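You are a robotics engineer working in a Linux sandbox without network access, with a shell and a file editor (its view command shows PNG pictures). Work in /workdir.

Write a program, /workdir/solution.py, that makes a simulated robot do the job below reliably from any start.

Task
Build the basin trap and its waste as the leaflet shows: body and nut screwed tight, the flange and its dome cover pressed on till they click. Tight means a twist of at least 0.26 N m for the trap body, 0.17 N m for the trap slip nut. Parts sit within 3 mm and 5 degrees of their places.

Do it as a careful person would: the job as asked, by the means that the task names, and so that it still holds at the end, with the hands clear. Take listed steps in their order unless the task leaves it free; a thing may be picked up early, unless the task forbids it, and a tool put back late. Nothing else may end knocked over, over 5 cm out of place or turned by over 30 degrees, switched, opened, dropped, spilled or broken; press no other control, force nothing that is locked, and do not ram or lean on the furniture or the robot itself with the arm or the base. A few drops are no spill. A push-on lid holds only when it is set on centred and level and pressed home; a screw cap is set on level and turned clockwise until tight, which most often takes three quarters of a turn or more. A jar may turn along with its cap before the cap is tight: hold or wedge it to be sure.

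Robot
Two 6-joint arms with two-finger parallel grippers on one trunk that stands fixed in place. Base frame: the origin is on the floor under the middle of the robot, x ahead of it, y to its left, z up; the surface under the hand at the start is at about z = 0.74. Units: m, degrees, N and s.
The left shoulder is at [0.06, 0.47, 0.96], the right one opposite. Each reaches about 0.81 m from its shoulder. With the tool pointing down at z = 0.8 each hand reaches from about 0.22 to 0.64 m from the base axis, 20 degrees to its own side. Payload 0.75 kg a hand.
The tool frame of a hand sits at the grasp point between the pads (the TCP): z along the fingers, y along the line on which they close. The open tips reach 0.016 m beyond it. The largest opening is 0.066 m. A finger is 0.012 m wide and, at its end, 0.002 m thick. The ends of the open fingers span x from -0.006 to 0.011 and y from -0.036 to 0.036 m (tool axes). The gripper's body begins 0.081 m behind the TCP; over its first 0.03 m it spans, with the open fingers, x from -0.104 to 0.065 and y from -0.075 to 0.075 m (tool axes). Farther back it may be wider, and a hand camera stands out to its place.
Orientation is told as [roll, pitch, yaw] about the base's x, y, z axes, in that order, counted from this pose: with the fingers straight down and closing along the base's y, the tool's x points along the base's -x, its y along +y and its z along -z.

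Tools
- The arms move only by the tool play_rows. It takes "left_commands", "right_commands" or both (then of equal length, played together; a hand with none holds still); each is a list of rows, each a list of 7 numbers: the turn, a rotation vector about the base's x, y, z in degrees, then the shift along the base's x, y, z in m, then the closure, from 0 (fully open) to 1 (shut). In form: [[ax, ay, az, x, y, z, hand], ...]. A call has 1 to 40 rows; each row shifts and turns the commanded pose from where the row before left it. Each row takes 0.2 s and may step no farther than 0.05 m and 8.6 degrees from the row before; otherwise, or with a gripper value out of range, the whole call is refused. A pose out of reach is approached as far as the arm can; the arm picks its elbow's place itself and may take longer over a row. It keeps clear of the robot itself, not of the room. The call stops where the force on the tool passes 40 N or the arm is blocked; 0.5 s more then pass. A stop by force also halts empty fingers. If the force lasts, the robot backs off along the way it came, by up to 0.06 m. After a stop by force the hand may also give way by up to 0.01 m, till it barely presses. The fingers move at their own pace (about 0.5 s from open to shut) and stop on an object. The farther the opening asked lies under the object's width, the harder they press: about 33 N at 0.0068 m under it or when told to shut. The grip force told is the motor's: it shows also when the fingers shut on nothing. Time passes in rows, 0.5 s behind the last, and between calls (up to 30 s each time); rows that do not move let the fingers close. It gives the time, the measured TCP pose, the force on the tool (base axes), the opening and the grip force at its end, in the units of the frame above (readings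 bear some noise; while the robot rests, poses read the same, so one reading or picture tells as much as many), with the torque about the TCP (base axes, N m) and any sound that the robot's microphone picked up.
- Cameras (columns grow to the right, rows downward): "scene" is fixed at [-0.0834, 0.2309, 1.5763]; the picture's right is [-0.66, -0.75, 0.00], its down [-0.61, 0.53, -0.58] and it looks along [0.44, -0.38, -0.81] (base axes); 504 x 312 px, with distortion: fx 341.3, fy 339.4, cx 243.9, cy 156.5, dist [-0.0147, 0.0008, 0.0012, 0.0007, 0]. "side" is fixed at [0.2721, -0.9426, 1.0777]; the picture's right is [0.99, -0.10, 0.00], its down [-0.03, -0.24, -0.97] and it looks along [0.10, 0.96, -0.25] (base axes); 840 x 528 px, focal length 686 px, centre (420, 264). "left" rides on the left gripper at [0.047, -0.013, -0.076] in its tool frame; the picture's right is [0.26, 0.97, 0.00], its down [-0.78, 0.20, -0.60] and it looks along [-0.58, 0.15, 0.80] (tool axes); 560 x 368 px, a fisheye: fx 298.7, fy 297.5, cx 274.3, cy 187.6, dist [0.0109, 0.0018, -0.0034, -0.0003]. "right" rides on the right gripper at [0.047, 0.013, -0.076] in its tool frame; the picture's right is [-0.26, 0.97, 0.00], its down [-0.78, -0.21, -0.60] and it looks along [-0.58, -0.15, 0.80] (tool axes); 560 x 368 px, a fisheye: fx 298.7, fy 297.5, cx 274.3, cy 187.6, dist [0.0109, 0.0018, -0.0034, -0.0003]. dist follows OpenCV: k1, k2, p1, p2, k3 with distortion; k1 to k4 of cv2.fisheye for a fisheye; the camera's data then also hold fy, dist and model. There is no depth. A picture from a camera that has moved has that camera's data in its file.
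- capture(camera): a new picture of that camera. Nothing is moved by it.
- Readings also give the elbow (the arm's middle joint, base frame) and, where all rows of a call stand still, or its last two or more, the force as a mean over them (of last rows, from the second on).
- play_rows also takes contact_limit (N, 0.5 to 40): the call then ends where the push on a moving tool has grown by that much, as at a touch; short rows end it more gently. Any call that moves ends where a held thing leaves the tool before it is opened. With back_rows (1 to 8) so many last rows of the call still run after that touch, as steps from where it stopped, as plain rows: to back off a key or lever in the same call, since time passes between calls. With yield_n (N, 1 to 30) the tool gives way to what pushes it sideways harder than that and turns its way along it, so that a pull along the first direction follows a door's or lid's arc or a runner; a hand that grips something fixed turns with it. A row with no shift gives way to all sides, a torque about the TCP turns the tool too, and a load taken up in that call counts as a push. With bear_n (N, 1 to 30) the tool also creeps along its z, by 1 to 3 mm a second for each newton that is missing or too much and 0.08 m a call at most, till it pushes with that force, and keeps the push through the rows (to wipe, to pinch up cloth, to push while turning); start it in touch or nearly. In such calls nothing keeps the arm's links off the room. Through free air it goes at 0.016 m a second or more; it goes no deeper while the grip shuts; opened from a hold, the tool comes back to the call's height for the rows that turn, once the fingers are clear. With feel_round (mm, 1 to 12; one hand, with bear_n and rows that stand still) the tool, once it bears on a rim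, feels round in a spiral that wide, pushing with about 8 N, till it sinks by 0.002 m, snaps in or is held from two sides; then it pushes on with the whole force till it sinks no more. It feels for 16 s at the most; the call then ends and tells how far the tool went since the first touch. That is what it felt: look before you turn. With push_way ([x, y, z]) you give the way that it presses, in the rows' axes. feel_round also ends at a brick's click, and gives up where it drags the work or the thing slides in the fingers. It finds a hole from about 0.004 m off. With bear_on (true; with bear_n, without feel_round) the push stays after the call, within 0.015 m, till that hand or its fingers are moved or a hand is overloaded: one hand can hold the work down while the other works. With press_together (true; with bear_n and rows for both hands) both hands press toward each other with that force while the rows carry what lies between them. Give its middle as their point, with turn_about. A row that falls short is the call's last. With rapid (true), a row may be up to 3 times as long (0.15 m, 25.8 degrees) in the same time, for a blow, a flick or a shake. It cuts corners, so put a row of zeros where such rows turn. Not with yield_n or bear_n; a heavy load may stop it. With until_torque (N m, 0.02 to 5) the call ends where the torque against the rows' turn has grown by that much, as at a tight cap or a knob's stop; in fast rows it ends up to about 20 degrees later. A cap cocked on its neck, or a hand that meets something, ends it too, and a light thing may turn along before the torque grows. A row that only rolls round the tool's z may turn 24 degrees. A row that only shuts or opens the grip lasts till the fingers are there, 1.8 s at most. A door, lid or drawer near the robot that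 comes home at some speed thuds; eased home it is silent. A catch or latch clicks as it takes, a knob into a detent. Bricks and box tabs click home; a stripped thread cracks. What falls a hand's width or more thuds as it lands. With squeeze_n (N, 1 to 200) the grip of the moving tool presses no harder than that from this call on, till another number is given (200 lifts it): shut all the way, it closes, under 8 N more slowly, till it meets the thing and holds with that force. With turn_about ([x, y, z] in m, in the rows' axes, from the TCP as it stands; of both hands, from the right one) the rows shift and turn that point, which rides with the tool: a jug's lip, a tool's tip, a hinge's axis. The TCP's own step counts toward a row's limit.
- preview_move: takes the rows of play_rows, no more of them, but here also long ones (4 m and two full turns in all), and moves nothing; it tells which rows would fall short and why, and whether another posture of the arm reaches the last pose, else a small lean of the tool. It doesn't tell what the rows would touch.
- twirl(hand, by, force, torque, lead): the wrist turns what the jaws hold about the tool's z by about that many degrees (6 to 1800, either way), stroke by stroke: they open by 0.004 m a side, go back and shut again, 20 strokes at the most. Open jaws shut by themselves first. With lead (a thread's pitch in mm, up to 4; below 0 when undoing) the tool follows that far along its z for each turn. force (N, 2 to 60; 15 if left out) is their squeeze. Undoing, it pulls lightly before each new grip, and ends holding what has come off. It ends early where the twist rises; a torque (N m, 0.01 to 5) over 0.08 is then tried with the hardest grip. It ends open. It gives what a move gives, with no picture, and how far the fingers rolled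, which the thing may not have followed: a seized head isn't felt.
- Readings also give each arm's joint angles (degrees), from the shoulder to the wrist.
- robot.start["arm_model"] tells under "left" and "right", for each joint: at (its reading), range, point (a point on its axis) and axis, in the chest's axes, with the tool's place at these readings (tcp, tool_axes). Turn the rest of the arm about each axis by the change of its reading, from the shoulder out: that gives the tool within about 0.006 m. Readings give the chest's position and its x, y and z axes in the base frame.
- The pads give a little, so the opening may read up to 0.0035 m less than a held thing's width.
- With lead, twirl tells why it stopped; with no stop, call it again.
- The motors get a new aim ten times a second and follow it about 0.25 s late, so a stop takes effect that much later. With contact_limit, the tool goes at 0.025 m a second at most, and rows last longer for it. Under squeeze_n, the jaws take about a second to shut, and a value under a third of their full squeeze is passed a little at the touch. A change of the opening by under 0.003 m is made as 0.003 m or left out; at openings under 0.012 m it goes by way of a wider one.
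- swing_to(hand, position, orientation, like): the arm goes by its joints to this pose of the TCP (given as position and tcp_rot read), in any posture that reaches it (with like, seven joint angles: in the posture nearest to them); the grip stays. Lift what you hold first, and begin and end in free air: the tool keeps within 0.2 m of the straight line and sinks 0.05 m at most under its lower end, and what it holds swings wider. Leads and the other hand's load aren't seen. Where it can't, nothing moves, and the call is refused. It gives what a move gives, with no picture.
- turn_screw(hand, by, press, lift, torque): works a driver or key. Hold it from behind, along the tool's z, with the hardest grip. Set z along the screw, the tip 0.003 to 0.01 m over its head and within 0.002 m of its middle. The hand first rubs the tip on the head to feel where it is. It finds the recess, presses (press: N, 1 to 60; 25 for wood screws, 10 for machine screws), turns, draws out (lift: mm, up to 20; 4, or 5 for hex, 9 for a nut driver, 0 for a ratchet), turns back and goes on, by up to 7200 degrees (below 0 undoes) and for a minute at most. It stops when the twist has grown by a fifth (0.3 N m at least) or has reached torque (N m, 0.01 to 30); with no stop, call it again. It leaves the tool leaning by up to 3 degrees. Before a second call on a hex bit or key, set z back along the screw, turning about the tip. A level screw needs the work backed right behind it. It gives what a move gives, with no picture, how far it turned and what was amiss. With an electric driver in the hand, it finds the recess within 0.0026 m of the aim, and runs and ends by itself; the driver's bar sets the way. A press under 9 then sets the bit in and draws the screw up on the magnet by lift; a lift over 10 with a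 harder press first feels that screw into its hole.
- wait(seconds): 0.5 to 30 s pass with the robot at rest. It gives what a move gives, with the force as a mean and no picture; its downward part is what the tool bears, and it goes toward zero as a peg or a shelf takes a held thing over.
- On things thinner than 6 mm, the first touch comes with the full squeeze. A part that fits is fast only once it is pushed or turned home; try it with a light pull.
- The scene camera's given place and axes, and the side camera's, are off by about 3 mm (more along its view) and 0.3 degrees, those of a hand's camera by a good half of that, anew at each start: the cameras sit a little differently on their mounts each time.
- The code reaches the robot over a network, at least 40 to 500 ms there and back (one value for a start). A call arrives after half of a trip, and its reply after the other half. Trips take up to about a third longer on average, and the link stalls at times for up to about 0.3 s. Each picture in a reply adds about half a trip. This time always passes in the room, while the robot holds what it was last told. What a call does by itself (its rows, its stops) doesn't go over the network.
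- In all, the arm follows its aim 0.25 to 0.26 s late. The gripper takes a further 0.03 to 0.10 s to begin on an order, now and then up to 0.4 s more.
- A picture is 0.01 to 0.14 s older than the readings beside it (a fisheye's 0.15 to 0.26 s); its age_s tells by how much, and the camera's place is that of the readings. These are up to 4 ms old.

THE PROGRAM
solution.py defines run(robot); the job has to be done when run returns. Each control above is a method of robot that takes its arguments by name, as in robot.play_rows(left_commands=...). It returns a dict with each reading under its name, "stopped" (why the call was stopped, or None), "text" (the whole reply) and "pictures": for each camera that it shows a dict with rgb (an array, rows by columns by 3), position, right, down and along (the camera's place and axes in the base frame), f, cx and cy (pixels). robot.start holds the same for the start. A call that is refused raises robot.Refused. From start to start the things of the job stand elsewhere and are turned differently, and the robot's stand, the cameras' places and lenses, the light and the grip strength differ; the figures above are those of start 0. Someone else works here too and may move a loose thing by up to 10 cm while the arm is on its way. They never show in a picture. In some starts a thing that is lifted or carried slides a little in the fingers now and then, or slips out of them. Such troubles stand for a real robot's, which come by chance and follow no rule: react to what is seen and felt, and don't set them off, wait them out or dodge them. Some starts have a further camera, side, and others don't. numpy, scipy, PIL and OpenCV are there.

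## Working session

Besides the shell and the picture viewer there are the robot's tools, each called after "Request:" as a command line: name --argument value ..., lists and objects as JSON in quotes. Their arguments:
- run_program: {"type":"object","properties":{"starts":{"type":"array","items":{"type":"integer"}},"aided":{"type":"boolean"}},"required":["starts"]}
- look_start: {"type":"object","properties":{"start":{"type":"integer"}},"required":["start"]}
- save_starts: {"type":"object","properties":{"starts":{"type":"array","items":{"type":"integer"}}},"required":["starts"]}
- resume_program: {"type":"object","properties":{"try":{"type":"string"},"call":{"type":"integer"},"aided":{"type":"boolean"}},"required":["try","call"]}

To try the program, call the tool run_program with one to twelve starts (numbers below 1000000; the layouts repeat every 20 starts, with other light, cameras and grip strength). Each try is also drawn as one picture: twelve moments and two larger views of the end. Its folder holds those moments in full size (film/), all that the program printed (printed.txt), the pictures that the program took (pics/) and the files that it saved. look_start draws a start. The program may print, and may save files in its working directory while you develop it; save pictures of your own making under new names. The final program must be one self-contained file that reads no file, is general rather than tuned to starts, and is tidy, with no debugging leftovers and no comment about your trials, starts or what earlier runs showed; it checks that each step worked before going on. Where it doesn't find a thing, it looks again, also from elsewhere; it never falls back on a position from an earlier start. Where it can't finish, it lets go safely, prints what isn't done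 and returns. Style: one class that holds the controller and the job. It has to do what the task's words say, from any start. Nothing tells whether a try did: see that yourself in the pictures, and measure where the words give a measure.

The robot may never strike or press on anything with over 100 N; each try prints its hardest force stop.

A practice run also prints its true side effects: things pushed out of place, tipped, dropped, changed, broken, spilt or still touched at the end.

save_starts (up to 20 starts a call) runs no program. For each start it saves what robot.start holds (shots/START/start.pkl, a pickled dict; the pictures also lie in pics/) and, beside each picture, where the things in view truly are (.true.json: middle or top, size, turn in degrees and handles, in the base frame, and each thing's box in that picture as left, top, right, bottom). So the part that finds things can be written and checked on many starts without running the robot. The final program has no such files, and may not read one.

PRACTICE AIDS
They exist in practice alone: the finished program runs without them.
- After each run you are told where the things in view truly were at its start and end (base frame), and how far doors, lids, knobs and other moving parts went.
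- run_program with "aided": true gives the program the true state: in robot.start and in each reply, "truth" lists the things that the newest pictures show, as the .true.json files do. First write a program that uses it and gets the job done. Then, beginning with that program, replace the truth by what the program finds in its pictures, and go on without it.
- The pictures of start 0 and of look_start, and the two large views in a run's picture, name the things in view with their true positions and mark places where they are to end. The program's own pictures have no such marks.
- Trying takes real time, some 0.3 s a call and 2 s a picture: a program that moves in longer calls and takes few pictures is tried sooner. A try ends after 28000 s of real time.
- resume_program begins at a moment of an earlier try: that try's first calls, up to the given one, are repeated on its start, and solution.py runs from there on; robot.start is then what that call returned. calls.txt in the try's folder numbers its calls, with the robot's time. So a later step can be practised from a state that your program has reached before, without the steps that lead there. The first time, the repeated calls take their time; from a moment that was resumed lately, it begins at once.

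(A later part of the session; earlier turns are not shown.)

```bash
cd /workdir && wc -l src/*.py && cat src/q_job.py
```

```text
  176 src/a_geometry.py
   73 src/b_pictures.py
   77 src/c_calibration.py
  200 src/d_shapes.py
   99 src/e_fitting.py
  230 src/f_finding.py
   74 src/g_recipes.py
  222 src/m_motion.py
  139 src/n_planning.py
  177 src/o_stock.py
  158 src/p_handling.py
  326 src/q_job.py
    4 src/z_run.py
 1955 total

    # -------------------------------------------------------------- the job

    def in_the_way(self, site):
        """The loose parts that lie too near a site; the seal is gone before the stack grows."""
        return [part for part in self.parts_but(*self.stack) if part.name != "bowl" and
                distance_to(site + np.outer([0.005, 0.04], Z), [part]).min() < (0.04 if part.name == "seal" else 0.075)]

    def choose_site(self):
        """The spot of the board where one hand can work upright, the other can help, and little is in the way."""
        bowl = self.parts["bowl"]
        spots = self.board_spots(0.04)
        if bowl.pose[2, 2] > 0.999 and beyond_board(bowl.pose[:3, 3]) < -0.035:
            spots = np.vstack([spots, bowl.pose[:3, 3] * [1, 1, 0]])
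        spots = spots[(distance_to(spots + Z * 0.003, self.fixtures) > 0.04) & (self.off_platform(spots) > 0.05)]
        near, far = self.reaches(spots)
        costs = 1500 * np.maximum(near - 0.52, 0) + 1000 * np.maximum(far - 0.56, 0) + 30 * far
        costs += 6 * (np.linalg.norm(spots - bowl.pose[:3, 3], axis=1) > 0.002)
        costs += [7 * len(self.in_the_way(spot)) for spot in spots]
        return spots[costs.argmin()]

    def clear_site(self):
        for _ in range(8):
            for part in self.in_the_way(self.site)[:1]:
                self.restage(part)
        if self.in_the_way(self.site):
            raise Setback("the site could not be cleared")

    def place_bowl(self, bowl):
        self.site = self.choose_site()
        self.clear_site()
        if np.linalg.norm(bowl.pose[:3, 3] - self.site) > 0.004:
            places = [(0, place) for place in all_round(self.site)]
            self.set_down(self.fetch(bowl, places, 0.02), places)
        if bowl.pose[2, 2] < 0.999:
            raise Setback("the bowl does not stand level")
        self.stack = [bowl]

    def sight(self, arm):
        """See with both hands how the held part lies against the one that it goes onto."""
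        part, base = arm.held, self.parts[RECIPES[self.step].onto]
        shots = [self.look(arm), self.look(self.other(arm))]
        self.check_hold(arm, shots[0])
        self.square_up()
        if self.find_stack(shots) < 0.03:
            raise Setback("the stack is not where it was")
        lean = {"pipe": 2 * ("nut" not in self.done), "basket": 1}.get(base.name, 0)
        freedom = play_of(base, [1, 1, 0.3], [lean, lean, 0], centre=base.pose[:3, 3])
        others = self.parts_but(part, base)
        seek(base, shots, [part, *others], freedom, 12)
        polish([(part, self.hold_freedom(arm, 0.5)), (base, freedom)], shots, others, MM)
        arm.hold = inverse(shots[0].tool) @ part.pose

    def mount(self, part):
        """Fetch a part and lower it into or over the stack; return the arm, which still holds it."""
        how, wound = RECIPES[part.name], part.name == "body"
        hover = max(how.meets, self.stack_top())
        rise = hover + 0.014 - how.freed
        arm = self.fetch(part, [(0, place) for place in all_round(self.on_axis(how.freed))], rise, wound)
        self.offered = part.name
        self.bring(arm, [(0, place) for place in all_round(self.on_axis(how.freed))], rise, wound)
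        self.watch(arm, hover)
        self.sight(arm)
        for miss in [0 * Z, 0 * Z, *circle(6) * 0.6 * MM, *circle(6) * 1.2 * MM]:
            self.settle(arm, self.tool_for(arm, self.on_axis(hover + 0.005)), MM, 2)
            self.sight(arm)
            self.settle(arm, self.tool_for(arm, self.on_axis(how.meets + 0.004) + miss), 1.2 * MM, 3)
            self.dip(arm, carry(arm.hold, Z * (hover - how.meets)), self.on_axis(hover) + miss,
                     min(how.meets - how.freed, 0.004))
            self.lower(arm, self.tool_for(arm, self.on_axis(how.freed) + miss), 9)
            self.sight(arm)
            height = part.pose[2, 3]
            aside = np.linalg.norm(part.pose[:3, 3] - self.on_axis(height))
            leeway = 7 if height < how.meets - 0.004 else 1.2 if part.name == "seal" else 2
            if height < max(how.freed + 0.002, how.meets - 0.006) and aside < leeway * MM:
                return arm
        raise Setback("the %s would not go on" % part.name)

    def push_home(self, part, across=None):
        """Push a part down the stack with both fingertips, till it clicks or gives no more; return the arm."""
        how, gap = RECIPES[part.name], PUSH_GAP[part.name]
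        self.park_both()

        def touching(axes):
            return np.array([PAD_MIDDLE + 0.006 * np.clip(-axes[2, 0] / 0.15, -1, 1) * (gap > 0), 0, TIP])

        def tips_at(height, axes):
            return pose(self.on_axis(height) - axes @ touching(axes), axes)

        top = self.stack_top()
        start = top + 0.005
        tools = [(0.5 * abs(slant) + (0 if across is None else 30 * abs(slanted(around, 0)[:, 1] @ across)),
                  tips_at(start, slanted(around, slant)))
                 for around in range(0, 360, 15) for slant in (-20, -10, 0, 10, 20)]
        push = min(filter(None, (self.easiest(arm, tools, gap, but=self.stack) for arm in self.arms)),
                   key=lambda option: option.cost, default=None)
        if push is None:
            raise Setback("no hand can press on the %s" % part.name)
        arm, axes = push.arm, push.tool[:3, :3]
        self.travel(arm, push.near[1])
        self.find_stack([self.look(arm)])
        self.set_grip(arm, gap)
        self.settle(arm, tips_at(start, axes), 1.2 * MM, 3)
        self.dip(arm, touching(axes), self.on_axis(top), 0.002)
        most, past = (36, 0.005) if part.name in CLICKING else (30 if part.name == "seal" else 15, 0.5 * MM)
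        self.lower(arm, tips_at(how.seat + part.height - past, axes), most, lambda: part.name in self.clicked)
        self.ease(arm)
        self.draw_back(arm, start - carry(self.tool(arm), touching(axes))[2] + 0.02)
        self.set_grip(arm, FULL_GAP)
        return arm

    def seat(self, part, arm):
        """Push a part that is on the stack till it is home, turning the hand from one push to the next."""
        across = None
        for pushes in range(5):
            if part.name in self.clicked:
                return
            leeway = (-np.inf, 0, 1, 1.5, 1.8)[pushes] if part.name in CLICKING else (1.8, 1.8, 4, 4.5, 4.5)[pushes]
            if self.inspect(arm, part) < leeway * MM:
                return
            arm = self.push_home(part, across)
            across = self.tool(arm)[:3, 1]
        raise Setback("the %s would not go home" % part.name)

    def take_hold(self, part):
        """Grip a threaded part from straight above, with the wrist wound back; return the arm."""
        gap, foot = RECIPES[part.name].width + 0.012, self.stack[0].pose[:3, 3]
        arm = min(self.arms, key=lambda arm: np.linalg.norm(foot - self.shoulder(arm)))
        self.park(self.other(arm))

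        def grip_at(axes):
            return pose(self.stack[0].pose[:3, 3] * [1, 1, 0] + Z * part.pose[2, 3], axes) @ grasp(part.name, 0)

        take = self.easiest(arm, [(0, shifted(grip_at(turn(Z * yaw)), Z * 0.005)) for yaw in range(0, 360, 10)],
                            gap, wound=True)
        if take is None:
            raise Setback("no hand can turn the %s" % part.name)
        self.set_grip(arm, gap)
        self.travel(arm, take.near[0])
        shot = self.look(arm)
        self.find_stack([shot], 2)
        freedom = play_of(part, [0.5, 0.5, 2], [1, 1, 0])
        seek(part, [shot], self.parts_but(part), freedom, 12)
        polish([(part, freedom)], [shot], self.parts_but(part))
        self.settle(arm, grip_at(take.tool[:3, :3] @ FINGERS_DOWN), 0.6 * MM, 4)
        self.close_on(arm, part)
        return arm

    def follow_thread(self, part, turned_by):
        """Note that a part has been screwed on by an angle."""
        foot = self.stack[0].pose[:3, 3]
        part.pose = turned(part.pose, turn(-Z * turned_by), foot)
        part.pose[2, 3] = max(part.pose[2, 3] - PITCH * turned_by / 360, foot[2] + RECIPES[part.name].seat)

    def stroke(self, arm, part):
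        """Turn a gripped part clockwise as far as the wrist goes. While the thread runs freely,
        pressing down keeps the bowl from turning along."""
        axis, start, done = self.stack[0].pose[:3, 3], self.tool(arm), 0
        start = turned(start, turn_onto(start[:3, 2], -Z), carry(start, Z * TIP))
        while wrist_room(arm) > 10:
            step, sunk, path = min(45, wrist_room(arm)), self.tool(arm)[2, 3] - start[2, 3], [arm.q]
            for angle_on in np.linspace(0, step, int(step / 8) + 2)[1:]:
                goal = turned(start, turn(-Z * (done + angle_on)), axis)
                path.append(self.joints(arm, shifted(goal, Z * (sunk - PITCH * angle_on / 360)), path[-1]))
                if path[-1] is None:
                    raise Setback("the hand cannot follow the %s round" % part.name)
            self.steer(arm, path[1:], False, -Z * 18)
            self.follow_thread(part, step)
            done += step

    def lift_stack(self, arm, height):
        """Raise the stack, which a hand grips by a threaded part, to that height over the board."""
        self.lifter, before = arm, self.tool(arm)
        self.go(arm, shifted(before, Z * (height - self.stack[0].pose[2, 3])), free=False)
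        move_along(self.stack, shifted(self.stack[0].pose, (self.tool(arm) - before)[:3, 3]))

    def stand_stack(self):
        """Lower the lifted stack till the board bears it."""
        arm, self.lifter, height = self.lifter, None, self.stack[0].pose[2, 3]
        move_along(self.stack, shifted(self.stack[0].pose, -Z * height))
        standing = shifted(self.tool(arm), -Z * height)
        self.settle(arm, shifted(standing, Z * 0.01), MM, 3)
        self.lower(arm, shifted(standing, -Z * 3 * MM), 9)

    def brace(self, arm):
        """Lift the stack till the other hand has room to hold the bowl from the side, and hold it."""
        helper, bowl = self.other(arm), self.stack[0]

        def grip_at(held):
            return shifted(pose(bowl.pose[:3, 3]) @ held, -Z * 0.009)

        for height in (0.055, 0.08, 0.11):
            self.lift_stack(arm, height)
            take = self.easiest(helper, [(0, grip_at(grasp("bowl", around, slant))) for around in range(0, 360, 10)
                                         for slant in (-90, -80, -70)], FULL_GAP)
            if take and (height > 0.1 or take.crowding < 8 and self.route(helper, take.near[1])):
                break
        else:
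            raise Setback("no hand can hold the bowl")
        held = inverse(grip_at(np.eye(4))) @ take.tool
        self.set_grip(helper, FULL_GAP)
        self.travel(helper, take.near[1])
        if self.find_stack([self.look(helper)], 4) < 0.05:
            raise Setback("the lifted stack is not where it should be")
        self.settle(helper, backed(grip_at(held), 0.025), MM, 2)
        if self.settle(helper, grip_at(held), 0.7 * MM, 4) > 2.5 * MM:
            raise Setback("the fingers would not go round the bowl")
        self.close_on(helper, bowl)

    def twist(self, arm, readings):
        """The twist (N m) with which a hand turns clockwise, as the mean of some readings."""
        twists = [self.reply[arm.name + "_torque"][2]]
        while len(twists) < readings:
            self.play(arm, [arm.aim])
            twists.append(self.reply[arm.name + "_torque"][2])
        return np.mean(twists)

    def tighten(self, arm, part):
        """Turn a gripped part while the other hand holds the bowl; tell whether it came tight."""
        self.brace(arm)
        tight, twist, enough = False, 0, TIGHT[part.name] + 0.13
        while not tight and wrist_room(arm) > 3:
            step = 3
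            self.play(arm, [arm.aim + np.eye(6)[5] * MIRROR[arm.name] * step] * 2)
            self.follow_thread(part, step)
            twist = self.twist(arm, 1)
            tight = twist > enough and self.twist(arm, 5) > enough
        self.ease(arm)
        self.let_go(self.other(arm), FULL_GAP, 0.05)
        self.park(self.other(arm))
        self.stand_stack()
        return tight

    def screw(self, part, arm=None):
        """Screw a part down till it is tight, beginning with the arm that holds it, if one does."""
        for grips_made in range(9):
            arm = arm or self.take_hold(part)
            self.park(self.other(arm))
            arm.held, tight = None, False
            if part.pose[2, 3] - RECIPES[part.name].seat > (2 if grips_made < 6 else 4) * MM:
                self.stroke(arm, part)
            else:
                tight = self.tighten(arm, part)
            self.let_go(arm, RECIPES[part.name].width + 0.012, 0.04 if tight else 0.006)
            if tight:
                if self.inspect(arm, part) > 3 * MM:
                    raise Setback("the %s is stiff, but not home" % part.name)
                return
            arm = None
        raise Setback("the %s would not come tight" % part.name)

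    def build_in(self, name):
        """Do one step of the leaflet, from however far it has got."""
        if name not in self.parts:
            raise Setback("the %s is not to be seen" % name)
        part, arm = self.parts[name], self.arms[1]
        if name == "bowl":
            return self.place_bowl(part)
        self.site = self.stack[0].pose[:3, 3] * [1, 1, 0]
        if part is not self.stack[-1]:
            arm = self.mount(part)
            self.stack.append(part)
            if name == "body":
                return self.screw(part, arm)
            self.let_go(arm, opening_for(name))
            self.set_grip(arm, FULL_GAP)
        if name in TIGHT:
            self.inspect(arm, part)
            self.screw(part)
        else:
            self.seat(part, arm)
        return None

    def free_hand(self, arm):
        """Put down what a hand holds, or let it go where it is already on the stack; then draw back."""
        part = arm.held
        if arm is self.lifter:
            self.stand_stack()
        elif part and not grips(arm, part):
            del self.parts[part.name]
        elif part and not (self.stack and distance_to(part.pose[None, :3, 3], self.stack)[0] < -4 * MM):
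            self.steer(arm, self.way_up(arm, arm.q, 0.02) or [arm.q])
            self.set_down(arm, [(0, arm.source)] + self.upright_places(part) + self.lying_places(part))
        arm.held = None
        if np.abs(arm.q - HOME).max() > 3:
            self.ease(arm)
            self.set_grip(arm, min(arm.gap + 0.009, FULL_GAP))
            self.draw_back(arm, 0.04)
        self.set_grip(arm, FULL_GAP)
        self.park(arm)

    def free_hands(self):
        """Empty both hands and send them home, first the one that only looks on."""
        for arm in sorted(self.arms, key=lambda arm: (bool(arm.held) or arm is self.lifter, -self.clearance(arm, arm.q))):
            self.free_hand(arm)

    def work(self):
        """Find the things and do the steps that are left."""
        if self.leaflet is None:
            shots = self.survey()
            self.leaflet = find_leaflet(shots)
            self.take_stock(shots)
        else:
            self.free_hands()
            self.take_stock()
        self.carry_on()

    def carry_on(self):
        for self.step in RECIPES:
            if self.step not in self.done:
                self.build_in(self.step)
                self.done.append(self.step)
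                self.square_up()
        self.park_both()

    def build(self):
        """Do the job, starting afresh from a look round after each setback."""
        for _ in range(12):
            try:
                return self.work()
            except (Setback, self.robot.Refused) as setback:
                print("Setback:", setback)
        with suppress(Setback, self.robot.Refused):
            self.free_hands()
        print("Not done:", ", ".join(name for name in RECIPES if name not in self.done))
        return None
```

```bash
cd /workdir && cat src/a_geometry.py src/m_motion.py
```

```text
"""Builds the basin trap and its waste in the order of the leaflet.

Lengths are in metres and angles in degrees unless a comment says otherwise.
Poses are 4 x 4 matrices, told from the middle of the work board's top. Each arm is calibrated against the outline of the work
board, and each part is located by fitting its shape to the hand cameras' pictures.
"""
from contextlib import suppress
from itertools import groupby, product
from types import SimpleNamespace

import cv2
import numpy as np
from scipy.linalg import block_diag
from scipy.spatial import cKDTree
from scipy.spatial.transform import Rotation

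MM = 0.001
X, Y, Z = np.eye(3)
HANDS = ("left", "right")


# ------------------------------------------------------------------ poses

def unit(v):
    return v / (np.linalg.norm(v, axis=-1, keepdims=True) + 1e-12)


def turn(vector):
    """Rotation matrix of a rotation vector."""
    return cv2.Rodrigues(np.radians(np.array(vector, float)))[0]


def turn_of(matrix):
    """Rotation vector of a rotation matrix."""
    return np.degrees(Rotation.from_matrix(matrix[:3, :3]).as_rotvec())


def turn_onto(a, b):
    """The smallest rotation that takes direction a to direction b."""
    axis = np.cross(a, b)
    return turn(unit(axis if axis.any() else np.cross(a, [0.6, 0.8, 0.0])) * angle(a, b))


def angle(a, b):
    return float(np.degrees(np.arccos(np.clip(unit(a) @ unit(b), -1, 1))))


def bearing(v):
    return float(np.degrees(np.arctan2(v[1], v[0])))


def wrap(degrees):
    return (degrees + 180) % 360 - 180


def pose(position=(0, 0, 0), rotation=np.eye(3)):
    matrix = np.eye(4)
    matrix[:3, :3], matrix[:3, 3] = rotation, position
    return matrix


def inverse(matrix):
    return pose(-matrix[:3, 3] @ matrix[:3, :3], matrix[:3, :3].T)


def carry(matrix, points):
    """Points of a frame, told in the frame's parent."""
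    return np.asarray(points) @ matrix[:3, :3].T + matrix[:3, 3]


def shifted(matrix, shift):
    return pose(matrix[:3, 3] + shift, matrix[:3, :3])


def turned(matrix, rotation, centre):
    return pose(centre + rotation @ (matrix[:3, 3] - centre), rotation @ matrix[:3, :3])


def nudged(matrix, step):
    """The pose moved by six numbers: a shift, then a turn about its origin."""
    return pose(matrix[:3, 3] + step[:3], turn(step[3:]) @ matrix[:3, :3])


def step_between(a, b):
    return np.r_[b[:3, 3] - a[:3, 3], turn_of(b[:3, :3] @ a[:3, :3].T)]


def slopes(function, x, steps):
    """Value and numeric Jacobian of a function."""
    value = function(x)
    return value, np.stack([(function(x + d) - value) / d.sum() for d in np.diag(steps)], -1)


# ------------------------------------------------------------------ arm kinematics

SHOULDER = {"left": np.array([0.06, 0.47, 0.96]), "right": np.array([0.06, -0.47, 0.96])}
MIRROR = {"left": -1, "right": 1}
UPPER_ARM, FOREARM, HAND_LENGTH = np.array([0.06, 0.0, 0.3]), 0.3, 0.1997
JOINT_LOW = np.array([-175, -104, 20, -172, -102, -172])
JOINT_HIGH = np.array([175, 68, 175, 172, 123, 172])
# Within this many degrees of straight, rows may flip the wrist over.
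STRAIGHT_WRIST = 10
STIFFNESS = np.array([170, 255, 400, 58, 123, 15])  # N m per radian
FINGERS_DOWN = np.diag([-1.0, 1.0, -1.0])
WRIST_TO_TOOL = np.array([[0.0, 0, 1], [0, 1, 0], [-1, 0, 0]])


def forearm_axes(hand, q):
    return turn(Z * MIRROR[hand] * q[0]) @ turn(Y * (q[1] + q[2] - 90))


def elbow_at(hand, q):
    return SHOULDER[hand] + turn(Z * MIRROR[hand] * q[0]) @ turn(Y * q[1]) @ UPPER_ARM


def forward(hand, q):
    """Tool pose at the joint angles q."""
    side, forearm = MIRROR[hand], forearm_axes(hand, q)
    wrist = forearm @ turn(X * side * q[3]) @ turn(Y * q[4]) @ turn(X * side * q[5])
    position = elbow_at(hand, q) + forearm[:, 0] * FOREARM + wrist[:, 0] * HAND_LENGTH
    return pose(position, wrist @ WRIST_TO_TOOL)


def backward(hand, tool, near):
    """Joint angles for a tool pose, with the wrist nearest to that of near; None if too far."""
    side, upper = MIRROR[hand], np.linalg.norm(UPPER_ARM)
    wrist = tool[:3, 3] - tool[:3, 2] * HAND_LENGTH - SHOULDER[hand]
    span = np.linalg.norm(wrist)
    if not 0.1 < span < upper + FOREARM:
        return None
    raised = np.arccos((upper**2 + span**2 - FOREARM**2) / (2 * upper * span))
    bent = np.arccos((span**2 - upper**2 - FOREARM**2) / (2 * upper * FOREARM))
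    crank = np.arctan2(UPPER_ARM[0], UPPER_ARM[2])
    arm = np.degrees([side * np.arctan2(wrist[1], wrist[0]),
                      np.arccos(wrist[2] / span) - raised - crank, bent + crank])
    m = forearm_axes(hand, arm).T @ tool[:3, :3] @ WRIST_TO_TOOL.T
    options = [np.r_[arm, np.degrees([side * np.arctan2(s * m[1, 0], -s * m[2, 0]),
                                      s * np.arccos(np.clip(m[0, 0], -1, 1)),
                                      side * np.arctan2(s * m[0, 1], s * m[0, 2])])]
               for s in (1, -1)]
    return min(options, key=lambda q: np.abs(q - near)[3:5].sum())


def allowed(q):
    return (JOINT_LOW < q).all() and (q < JOINT_HIGH).all() and abs(q[4]) > STRAIGHT_WRIST


def tool_axes(heading, lean=0.0, roll=0.0):
    """Fingers down, leaning out toward a heading, rolled anticlockwise as seen from above."""
    return turn(Z * heading) @ turn(-Y * lean) @ turn(Z * roll) @ FINGERS_DOWN


def jacobian(hand, q):
    """How the tool shifts and turns for one degree of each joint."""
    tool = forward(hand, q)
    return slopes(lambda at: step_between(tool, forward(hand, at)), q, [0.01] * 6)[1]


def sharpened(hand, q, tool):
    """Joint readings, made to agree with the finer reading of the tool's pose."""
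    weights = np.array([2000] * 3 + [2.5] * 3)
    slope = jacobian(hand, q) * weights[:, None]
    return q + np.linalg.solve(slope.T @ slope + np.eye(6), slope.T @ (step_between(forward(hand, q), tool) * weights))


def strain_for(hand, q, force):
    """How far the motors must aim past q for the tool to push with a force."""
    return np.degrees(np.degrees(jacobian(hand, q)[:3]).T @ force / STIFFNESS)


def leverage(hand, q):
    """How hard the arm's weight bears on each joint, against a usual working posture."""
    tool = forward(hand, q)
    places = [elbow_at(hand, q), tool[:3, 3] - tool[:3, 2] * HAND_LENGTH, tool[:3, 3]]
    out = (places - SHOULDER[hand]) @ turn(Z * MIRROR[hand] * q[0])[:, 0]
    return np.array([1, out.sum() / 1.1, (out - out[0]).sum() / 0.6, 1, 1, 1])


# ------------------------------------------------------------------ the controller

HOME = np.array([10.0, -15, 90, 0, 90, 0])
# Where the right hand goes to look over the table: x, y and z in the robot's frame, lean and roll.
SURVEY = [(0.25, -0.04, 0.95, -15, -50), (0.24, -0.24, 1.01, 20, -70), (0.23, -0.40, 0.98, 10, 60),
          (0.34, -0.37, 0.97, 10, 70), (0.38, -0.41, 0.96, 30, 100), (0.47, -0.36, 1.02, 30, 160)]
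# The spots of the table that it then looks at, each from a bearing against that of its arm.
OVERVIEW = [(-0.09, -0.1, 0), (0.07, -0.1, 20), (0.08, -0.3, -40), (-0.03, -0.33, 50), (-0.1, -0.3, -70)]
FIXTURES = [("nest", 0.025, 0), ("stub", 0.095, -0.135), ("peg", 0.09, 0.15), ("long rails", -0.075, 0.13),
            ("short rails", -0.01, 0.225), ("short rails", -0.09, 0.225)]


class Setback(Exception):
    """A step did not go as planned."""


class TrapBuilder:
    """Drives both arms, keeps track of the parts and puts them together."""

    def __init__(self, robot):
        self.robot = robot
        self.arms = [SimpleNamespace(name=hand, held=None, grip=0.0, adrift=False) for hand in HANDS]
        self.fixtures = [new_part(name, pose([x, y, 0])) for name, x, y in FIXTURES]
        self.parts, self.stack, self.done, self.clicked = {}, [], [], set()
        self.leaflet = self.site = self.step = self.offered = self.lifter = None
        self.unknown_height = 0.0
        self.chance = np.random.default_rng(0)
        self.read(robot.start)
        for arm in self.arms:
            arm.aim = arm.q
            arm.errors, arm.knowledge = -0.748 * np.eye(18)[8], np.diag(ERROR_SPREAD**-2.0)
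            arm.slack = np.array([[0, -1.2, -0.4, 0, 0.1, 0], [0.13, 1.05, 0.45, 0.12, 0.25, 0.15]]).T
            arm.doubt = np.eye(2) * (0.3 * arm.slack[:, 1, None, None])**2
            start = robot.start["pictures"][arm.name]
            camera = pose(start["position"], np.column_stack([start[key] for key in ("right", "down", "along")]))
            arm.mount = inverse(forward(arm.name, arm.q)) @ camera

    # -------------------------------------------------------------- readings and rows

    def listen(self, reply):
        if "heard: snap" in reply["text"] and self.step in CLICKING:
            self.clicked.add(self.step)
        return reply

    def read(self, reply):
        self.reply = self.listen(reply)
        for arm in self.arms:
            axes = Rotation.from_euler("xyz", reply[arm.name + "_tcp_rot"], degrees=True).as_matrix()
            arm.q = sharpened(arm.name, np.delete(reply[arm.name + "_joint angles"], 2),
                              pose(reply[arm.name + "_position"], axes @ FINGERS_DOWN))
            arm.gap = reply[arm.name + "_finger_gap"]
            if arm.held:
                arm.held.pose = self.tool(arm) @ arm.hold

    def tool(self, arm, q=None):
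        """Where the tool truly is, or would be at other readings."""
        return true_tool(arm.name, arm.errors, arm.q if q is None else q)

    def joints(self, arm, tool, near=None):
        """The readings at which the tool truly has this pose; None if there are none."""
        q = backward(arm.name, inverse(base_pose(arm.name, arm.errors)) @ tool, arm.q if near is None else near)
        return q - arm.errors[:6] if q is not None and allowed(q - arm.errors[:6]) else None

    def play(self, arm, aims, **options):
        """Send the motors through these joint angles, in rows of allowed length."""
        rows = []
        for aim in aims:
            step = step_between(forward(arm.name, arm.aim), forward(arm.name, aim))
            count = int(max(np.linalg.norm(step[:3]) / 0.045, np.linalg.norm(step[3:]) / 8.4)) + 1
            rows += [[*(np.roll(step, 3) / count).tolist(), float(arm.grip)]] * count
            arm.aim = aim
        for first in range(0, len(rows), 40):
            self.read(self.robot.play_rows(**{arm.name + "_commands": rows[first:first + 40]}, **options))
            if self.reply["stopped"] or "out of reach" in self.reply["text"]:
                for each in self.arms:
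                    if each is arm or each.name + " hand" in str(self.reply["stopped"]):
                        each.aim, each.adrift = each.q, True
                raise Setback("the arm was stopped: " + str(self.reply["stopped"] or "out of reach"))

    def swing(self, arm, q):
        """Go by the joints to q. This also makes the motors' aim known exactly."""
        arm.aim, arm.adrift = q + arm.slack[:, 0] * leverage(arm.name, q), False
        tool = forward(arm.name, arm.aim)
        angles = Rotation.from_matrix(tool[:3, :3] @ FINGERS_DOWN).as_euler("xyz", degrees=True)
        self.read(self.robot.swing_to(hand=arm.name, position=tool[:3, 3].tolist(), orientation=angles.tolist(),
                                      like=np.insert(arm.aim, 2, 0).tolist()))

    def steer(self, arm, path, free=True, push=np.zeros(3)):
        """Lead the joints along a path, aiming ahead by what sag and friction hold back."""
        start = arm.q
        ways = np.clip(np.diff([start, *path], axis=0) / 0.03, -1, 1)
        levers, drag = [leverage(arm.name, q) for q in (start, *path)], arm.slack[:, 1]
        rests = [start, *path] + arm.slack[:, 0] * levers + strain_for(arm.name, start, push)
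        aims = rests + drag * np.vstack([ways[0], ways])
        self.play(arm, [*aims, aims[-1], aims[-1], rests[-1]])
        arm.doubt[:, 0, 0] += (drag * np.abs(path[-1] - start)[1:].max() / 50)**2 + (drag / 40)**2
        for joint in np.flatnonzero(free & (np.abs(ways[-1]) == 1)):
            blend, doubt = np.array([levers[-1][joint], ways[-1, joint]]), arm.doubt[joint]
            gain = doubt @ blend / (blend @ doubt @ blend + 0.13**2)
            arm.slack[joint] += gain * np.clip(path[-1][joint] - arm.q[joint], -0.7, 0.7)
            doubt -= np.outer(gain, blend @ doubt)

    def between(self, arm, start, end, pace=1.0):
        """Joint angles from start to end, a row apart."""
        travel = np.abs(end - start) @ np.linalg.norm(jacobian(arm.name, start)[:3], axis=0)
        count = int(max(travel / 0.05, np.linalg.norm(end - start) / 8) / pace) + 1
        return list(np.linspace(start, end, count + 1)[1:])

    def line(self, arm, start, goal, stride=0.02):
        """Joint angles that take the tool in a straight line to a pose; None if it can't."""
        tool, path = self.tool(arm, start), [start]
        step = step_between(tool, goal)
        count = int(max(np.linalg.norm(step[:3]) / stride, np.linalg.norm(step[3:]) / 8)) + 1
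        for share in np.linspace(0, 1, count + 1)[1:]:
            path.append(self.joints(arm, nudged(tool, share * step), path[-1]))
            if path[-1] is None or np.abs(path[-1] - path[-2]).max() > 30 or path[-1][4] * path[-2][4] < 0:
                return None
        return path[1:]

    def go(self, arm, goal, stride=0.01, **options):
        """Take the tool in a straight line to a pose."""
        path = self.line(arm, arm.q, goal, stride)
        if path is None:
            raise Setback("the %s hand cannot go straight on" % arm.name)
        self.steer(arm, path, **options)

    def settle(self, arm, goal, within=0.5 * MM, tries=5):
        """Correct the tool's pose till it is that close to the goal; return how close it has come."""
        for tries_left in range(tries, -1, -1):
            miss = np.linalg.norm(step_between(self.tool(arm), goal) * [1, 1, 0.5, MM, MM, MM])
            if miss < within or not tries_left:
                break
            self.go(arm, goal, 5 * MM)
        return miss

    def dip(self, arm, point, target, depth):
        """Take a point of the tool down through a target, and on by a depth. Every joint that moves
        lands a little off, so the wrist is trimmed first, and then the shoulder moves alone."""
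        for tries_left in range(10, -1, -1):
            at, slope = slopes(lambda q: carry(self.tool(arm, q), point), arm.q, [0.01] * 6)
            change = np.zeros(6)
            change[[1, 3, 4]] = np.linalg.lstsq(slope[:, [1, 3, 4]], target - at, rcond=0.05)[0]
            off = abs(change) * np.linalg.norm(slope, axis=0) * [0, 0, 0, 1, 1, 0] > (0.4 - 0.02 * tries_left) * MM
            if not off.any() or not tries_left:
                break
            self.steer(arm, [arm.q + change * off])
        dip = np.eye(6)[1] * (target[2] - depth - at[2]) / slope[2, 1]
        self.steer(arm, [arm.q + dip / 2, arm.q + dip], free=False)

    def lower(self, arm, goal, most, until=lambda: False):
        """Go down to a pose, pushing harder (N) where it does not give, up to the most."""
        push, stride, left = 0, 3 * MM, self.tool(arm)[2, 3] - goal[2, 3]
        while left > 0.6 * MM and push <= most and not until():
            try:
                self.go(arm, shifted(goal, Z * max(left - stride, 0)), 1.5 * MM, free=False, push=-Z * push)
            except Setback:
                if "force" in str(self.reply["stopped"]):
                    return
                raise
            before, left = left, self.tool(arm)[2, 3] - goal[2, 3]
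            if before - left < 0.35 * min(stride, before):
                push, stride = push + 3, 3 * MM
            elif not push:
                stride = min(stride + 2 * MM, 7 * MM, max(left / 2, 3 * MM))

    def ease(self, arm):
        """Stop pushing, and stay in place."""
        self.play(arm, [arm.q + arm.slack[:, 0] * leverage(arm.name, arm.q)] * 2)

    def set_grip(self, arm, gap, squeeze=200):
        arm.grip = float(np.clip(1 - gap / FULL_GAP, 0, 1))
        self.play(arm, [arm.aim], squeeze_n=squeeze)

    # -------------------------------------------------------------- looking

    def snap(self, arm):
        picture = self.listen(self.robot.capture(camera=arm.name))["pictures"][arm.name]
        lens = SimpleNamespace(focus=np.array([picture["f"], picture["fy"]]), dist=picture["dist"],
                               centre=np.array([picture["cx"], picture["cy"]]))
        shot = SimpleNamespace(hand=arm.name, q=arm.q, gap=arm.gap, lens=lens, tool=self.tool(arm),
                               camera=true_camera(arm, arm.errors, arm.q),
                               image=cv2.GaussianBlur(picture["rgb"].astype(np.float32), (0, 0), 0.7))
        shot.outline = board_outline(shot)
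        return shot

    def look(self, arm):
        """A shot from where the hand is. What it shows of the board keeps the arm calibrated."""
        shot, other = self.snap(arm), self.other(arm)
        calibrate(arm, [shot], [2, 1, 0.5, 0.5])
        shot.tool, shot.camera, shot.balance = self.tool(arm), true_camera(arm, arm.errors, arm.q), arm.balance
        close = np.linalg.norm(self.tool(other)[:3, 3] - shot.camera[:3, 3]) < 0.35
        prepare(shot, *[self.tool(other), other.gap] * int(close))
        if arm.held:
            arm.held.pose = shot.tool @ arm.hold
        return shot

    def survey(self):
        """Photograph the table from all round with each hand, and calibrate its arm from that."""
        shots = []
        for arm in self.arms:
            self.swing(arm, HOME)
        for arm in self.arms:
            side, own = MIRROR[arm.name], []
            for x, y, height, lean, roll in SURVEY:
                place = np.array([x, side * y, height - 0.748])
                heading = bearing(place - SHOULDER[arm.name])
                goal = self.joints(arm, pose(place, tool_axes(heading, lean, side * roll)))
                self.steer(arm, self.between(arm, arm.q, goal))
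                own.append(self.snap(arm))
            self.steer(arm, self.between(arm, arm.q, HOME))
            shots.append(own)
        middle = board_middle(sum(shots, []))
        for arm, own in zip(self.arms, shots):
            arm.errors[6:9] -= middle
            calibrate(arm, own, [30, 20, 12, 8, 5, 3, 2, 1.2, 0.8, 0.5, 0.5])
            arm.balance = white_balance(own)
            for shot in own:
                shot.balance = arm.balance
                prepare(shot)
        return sum(shots, [])
```

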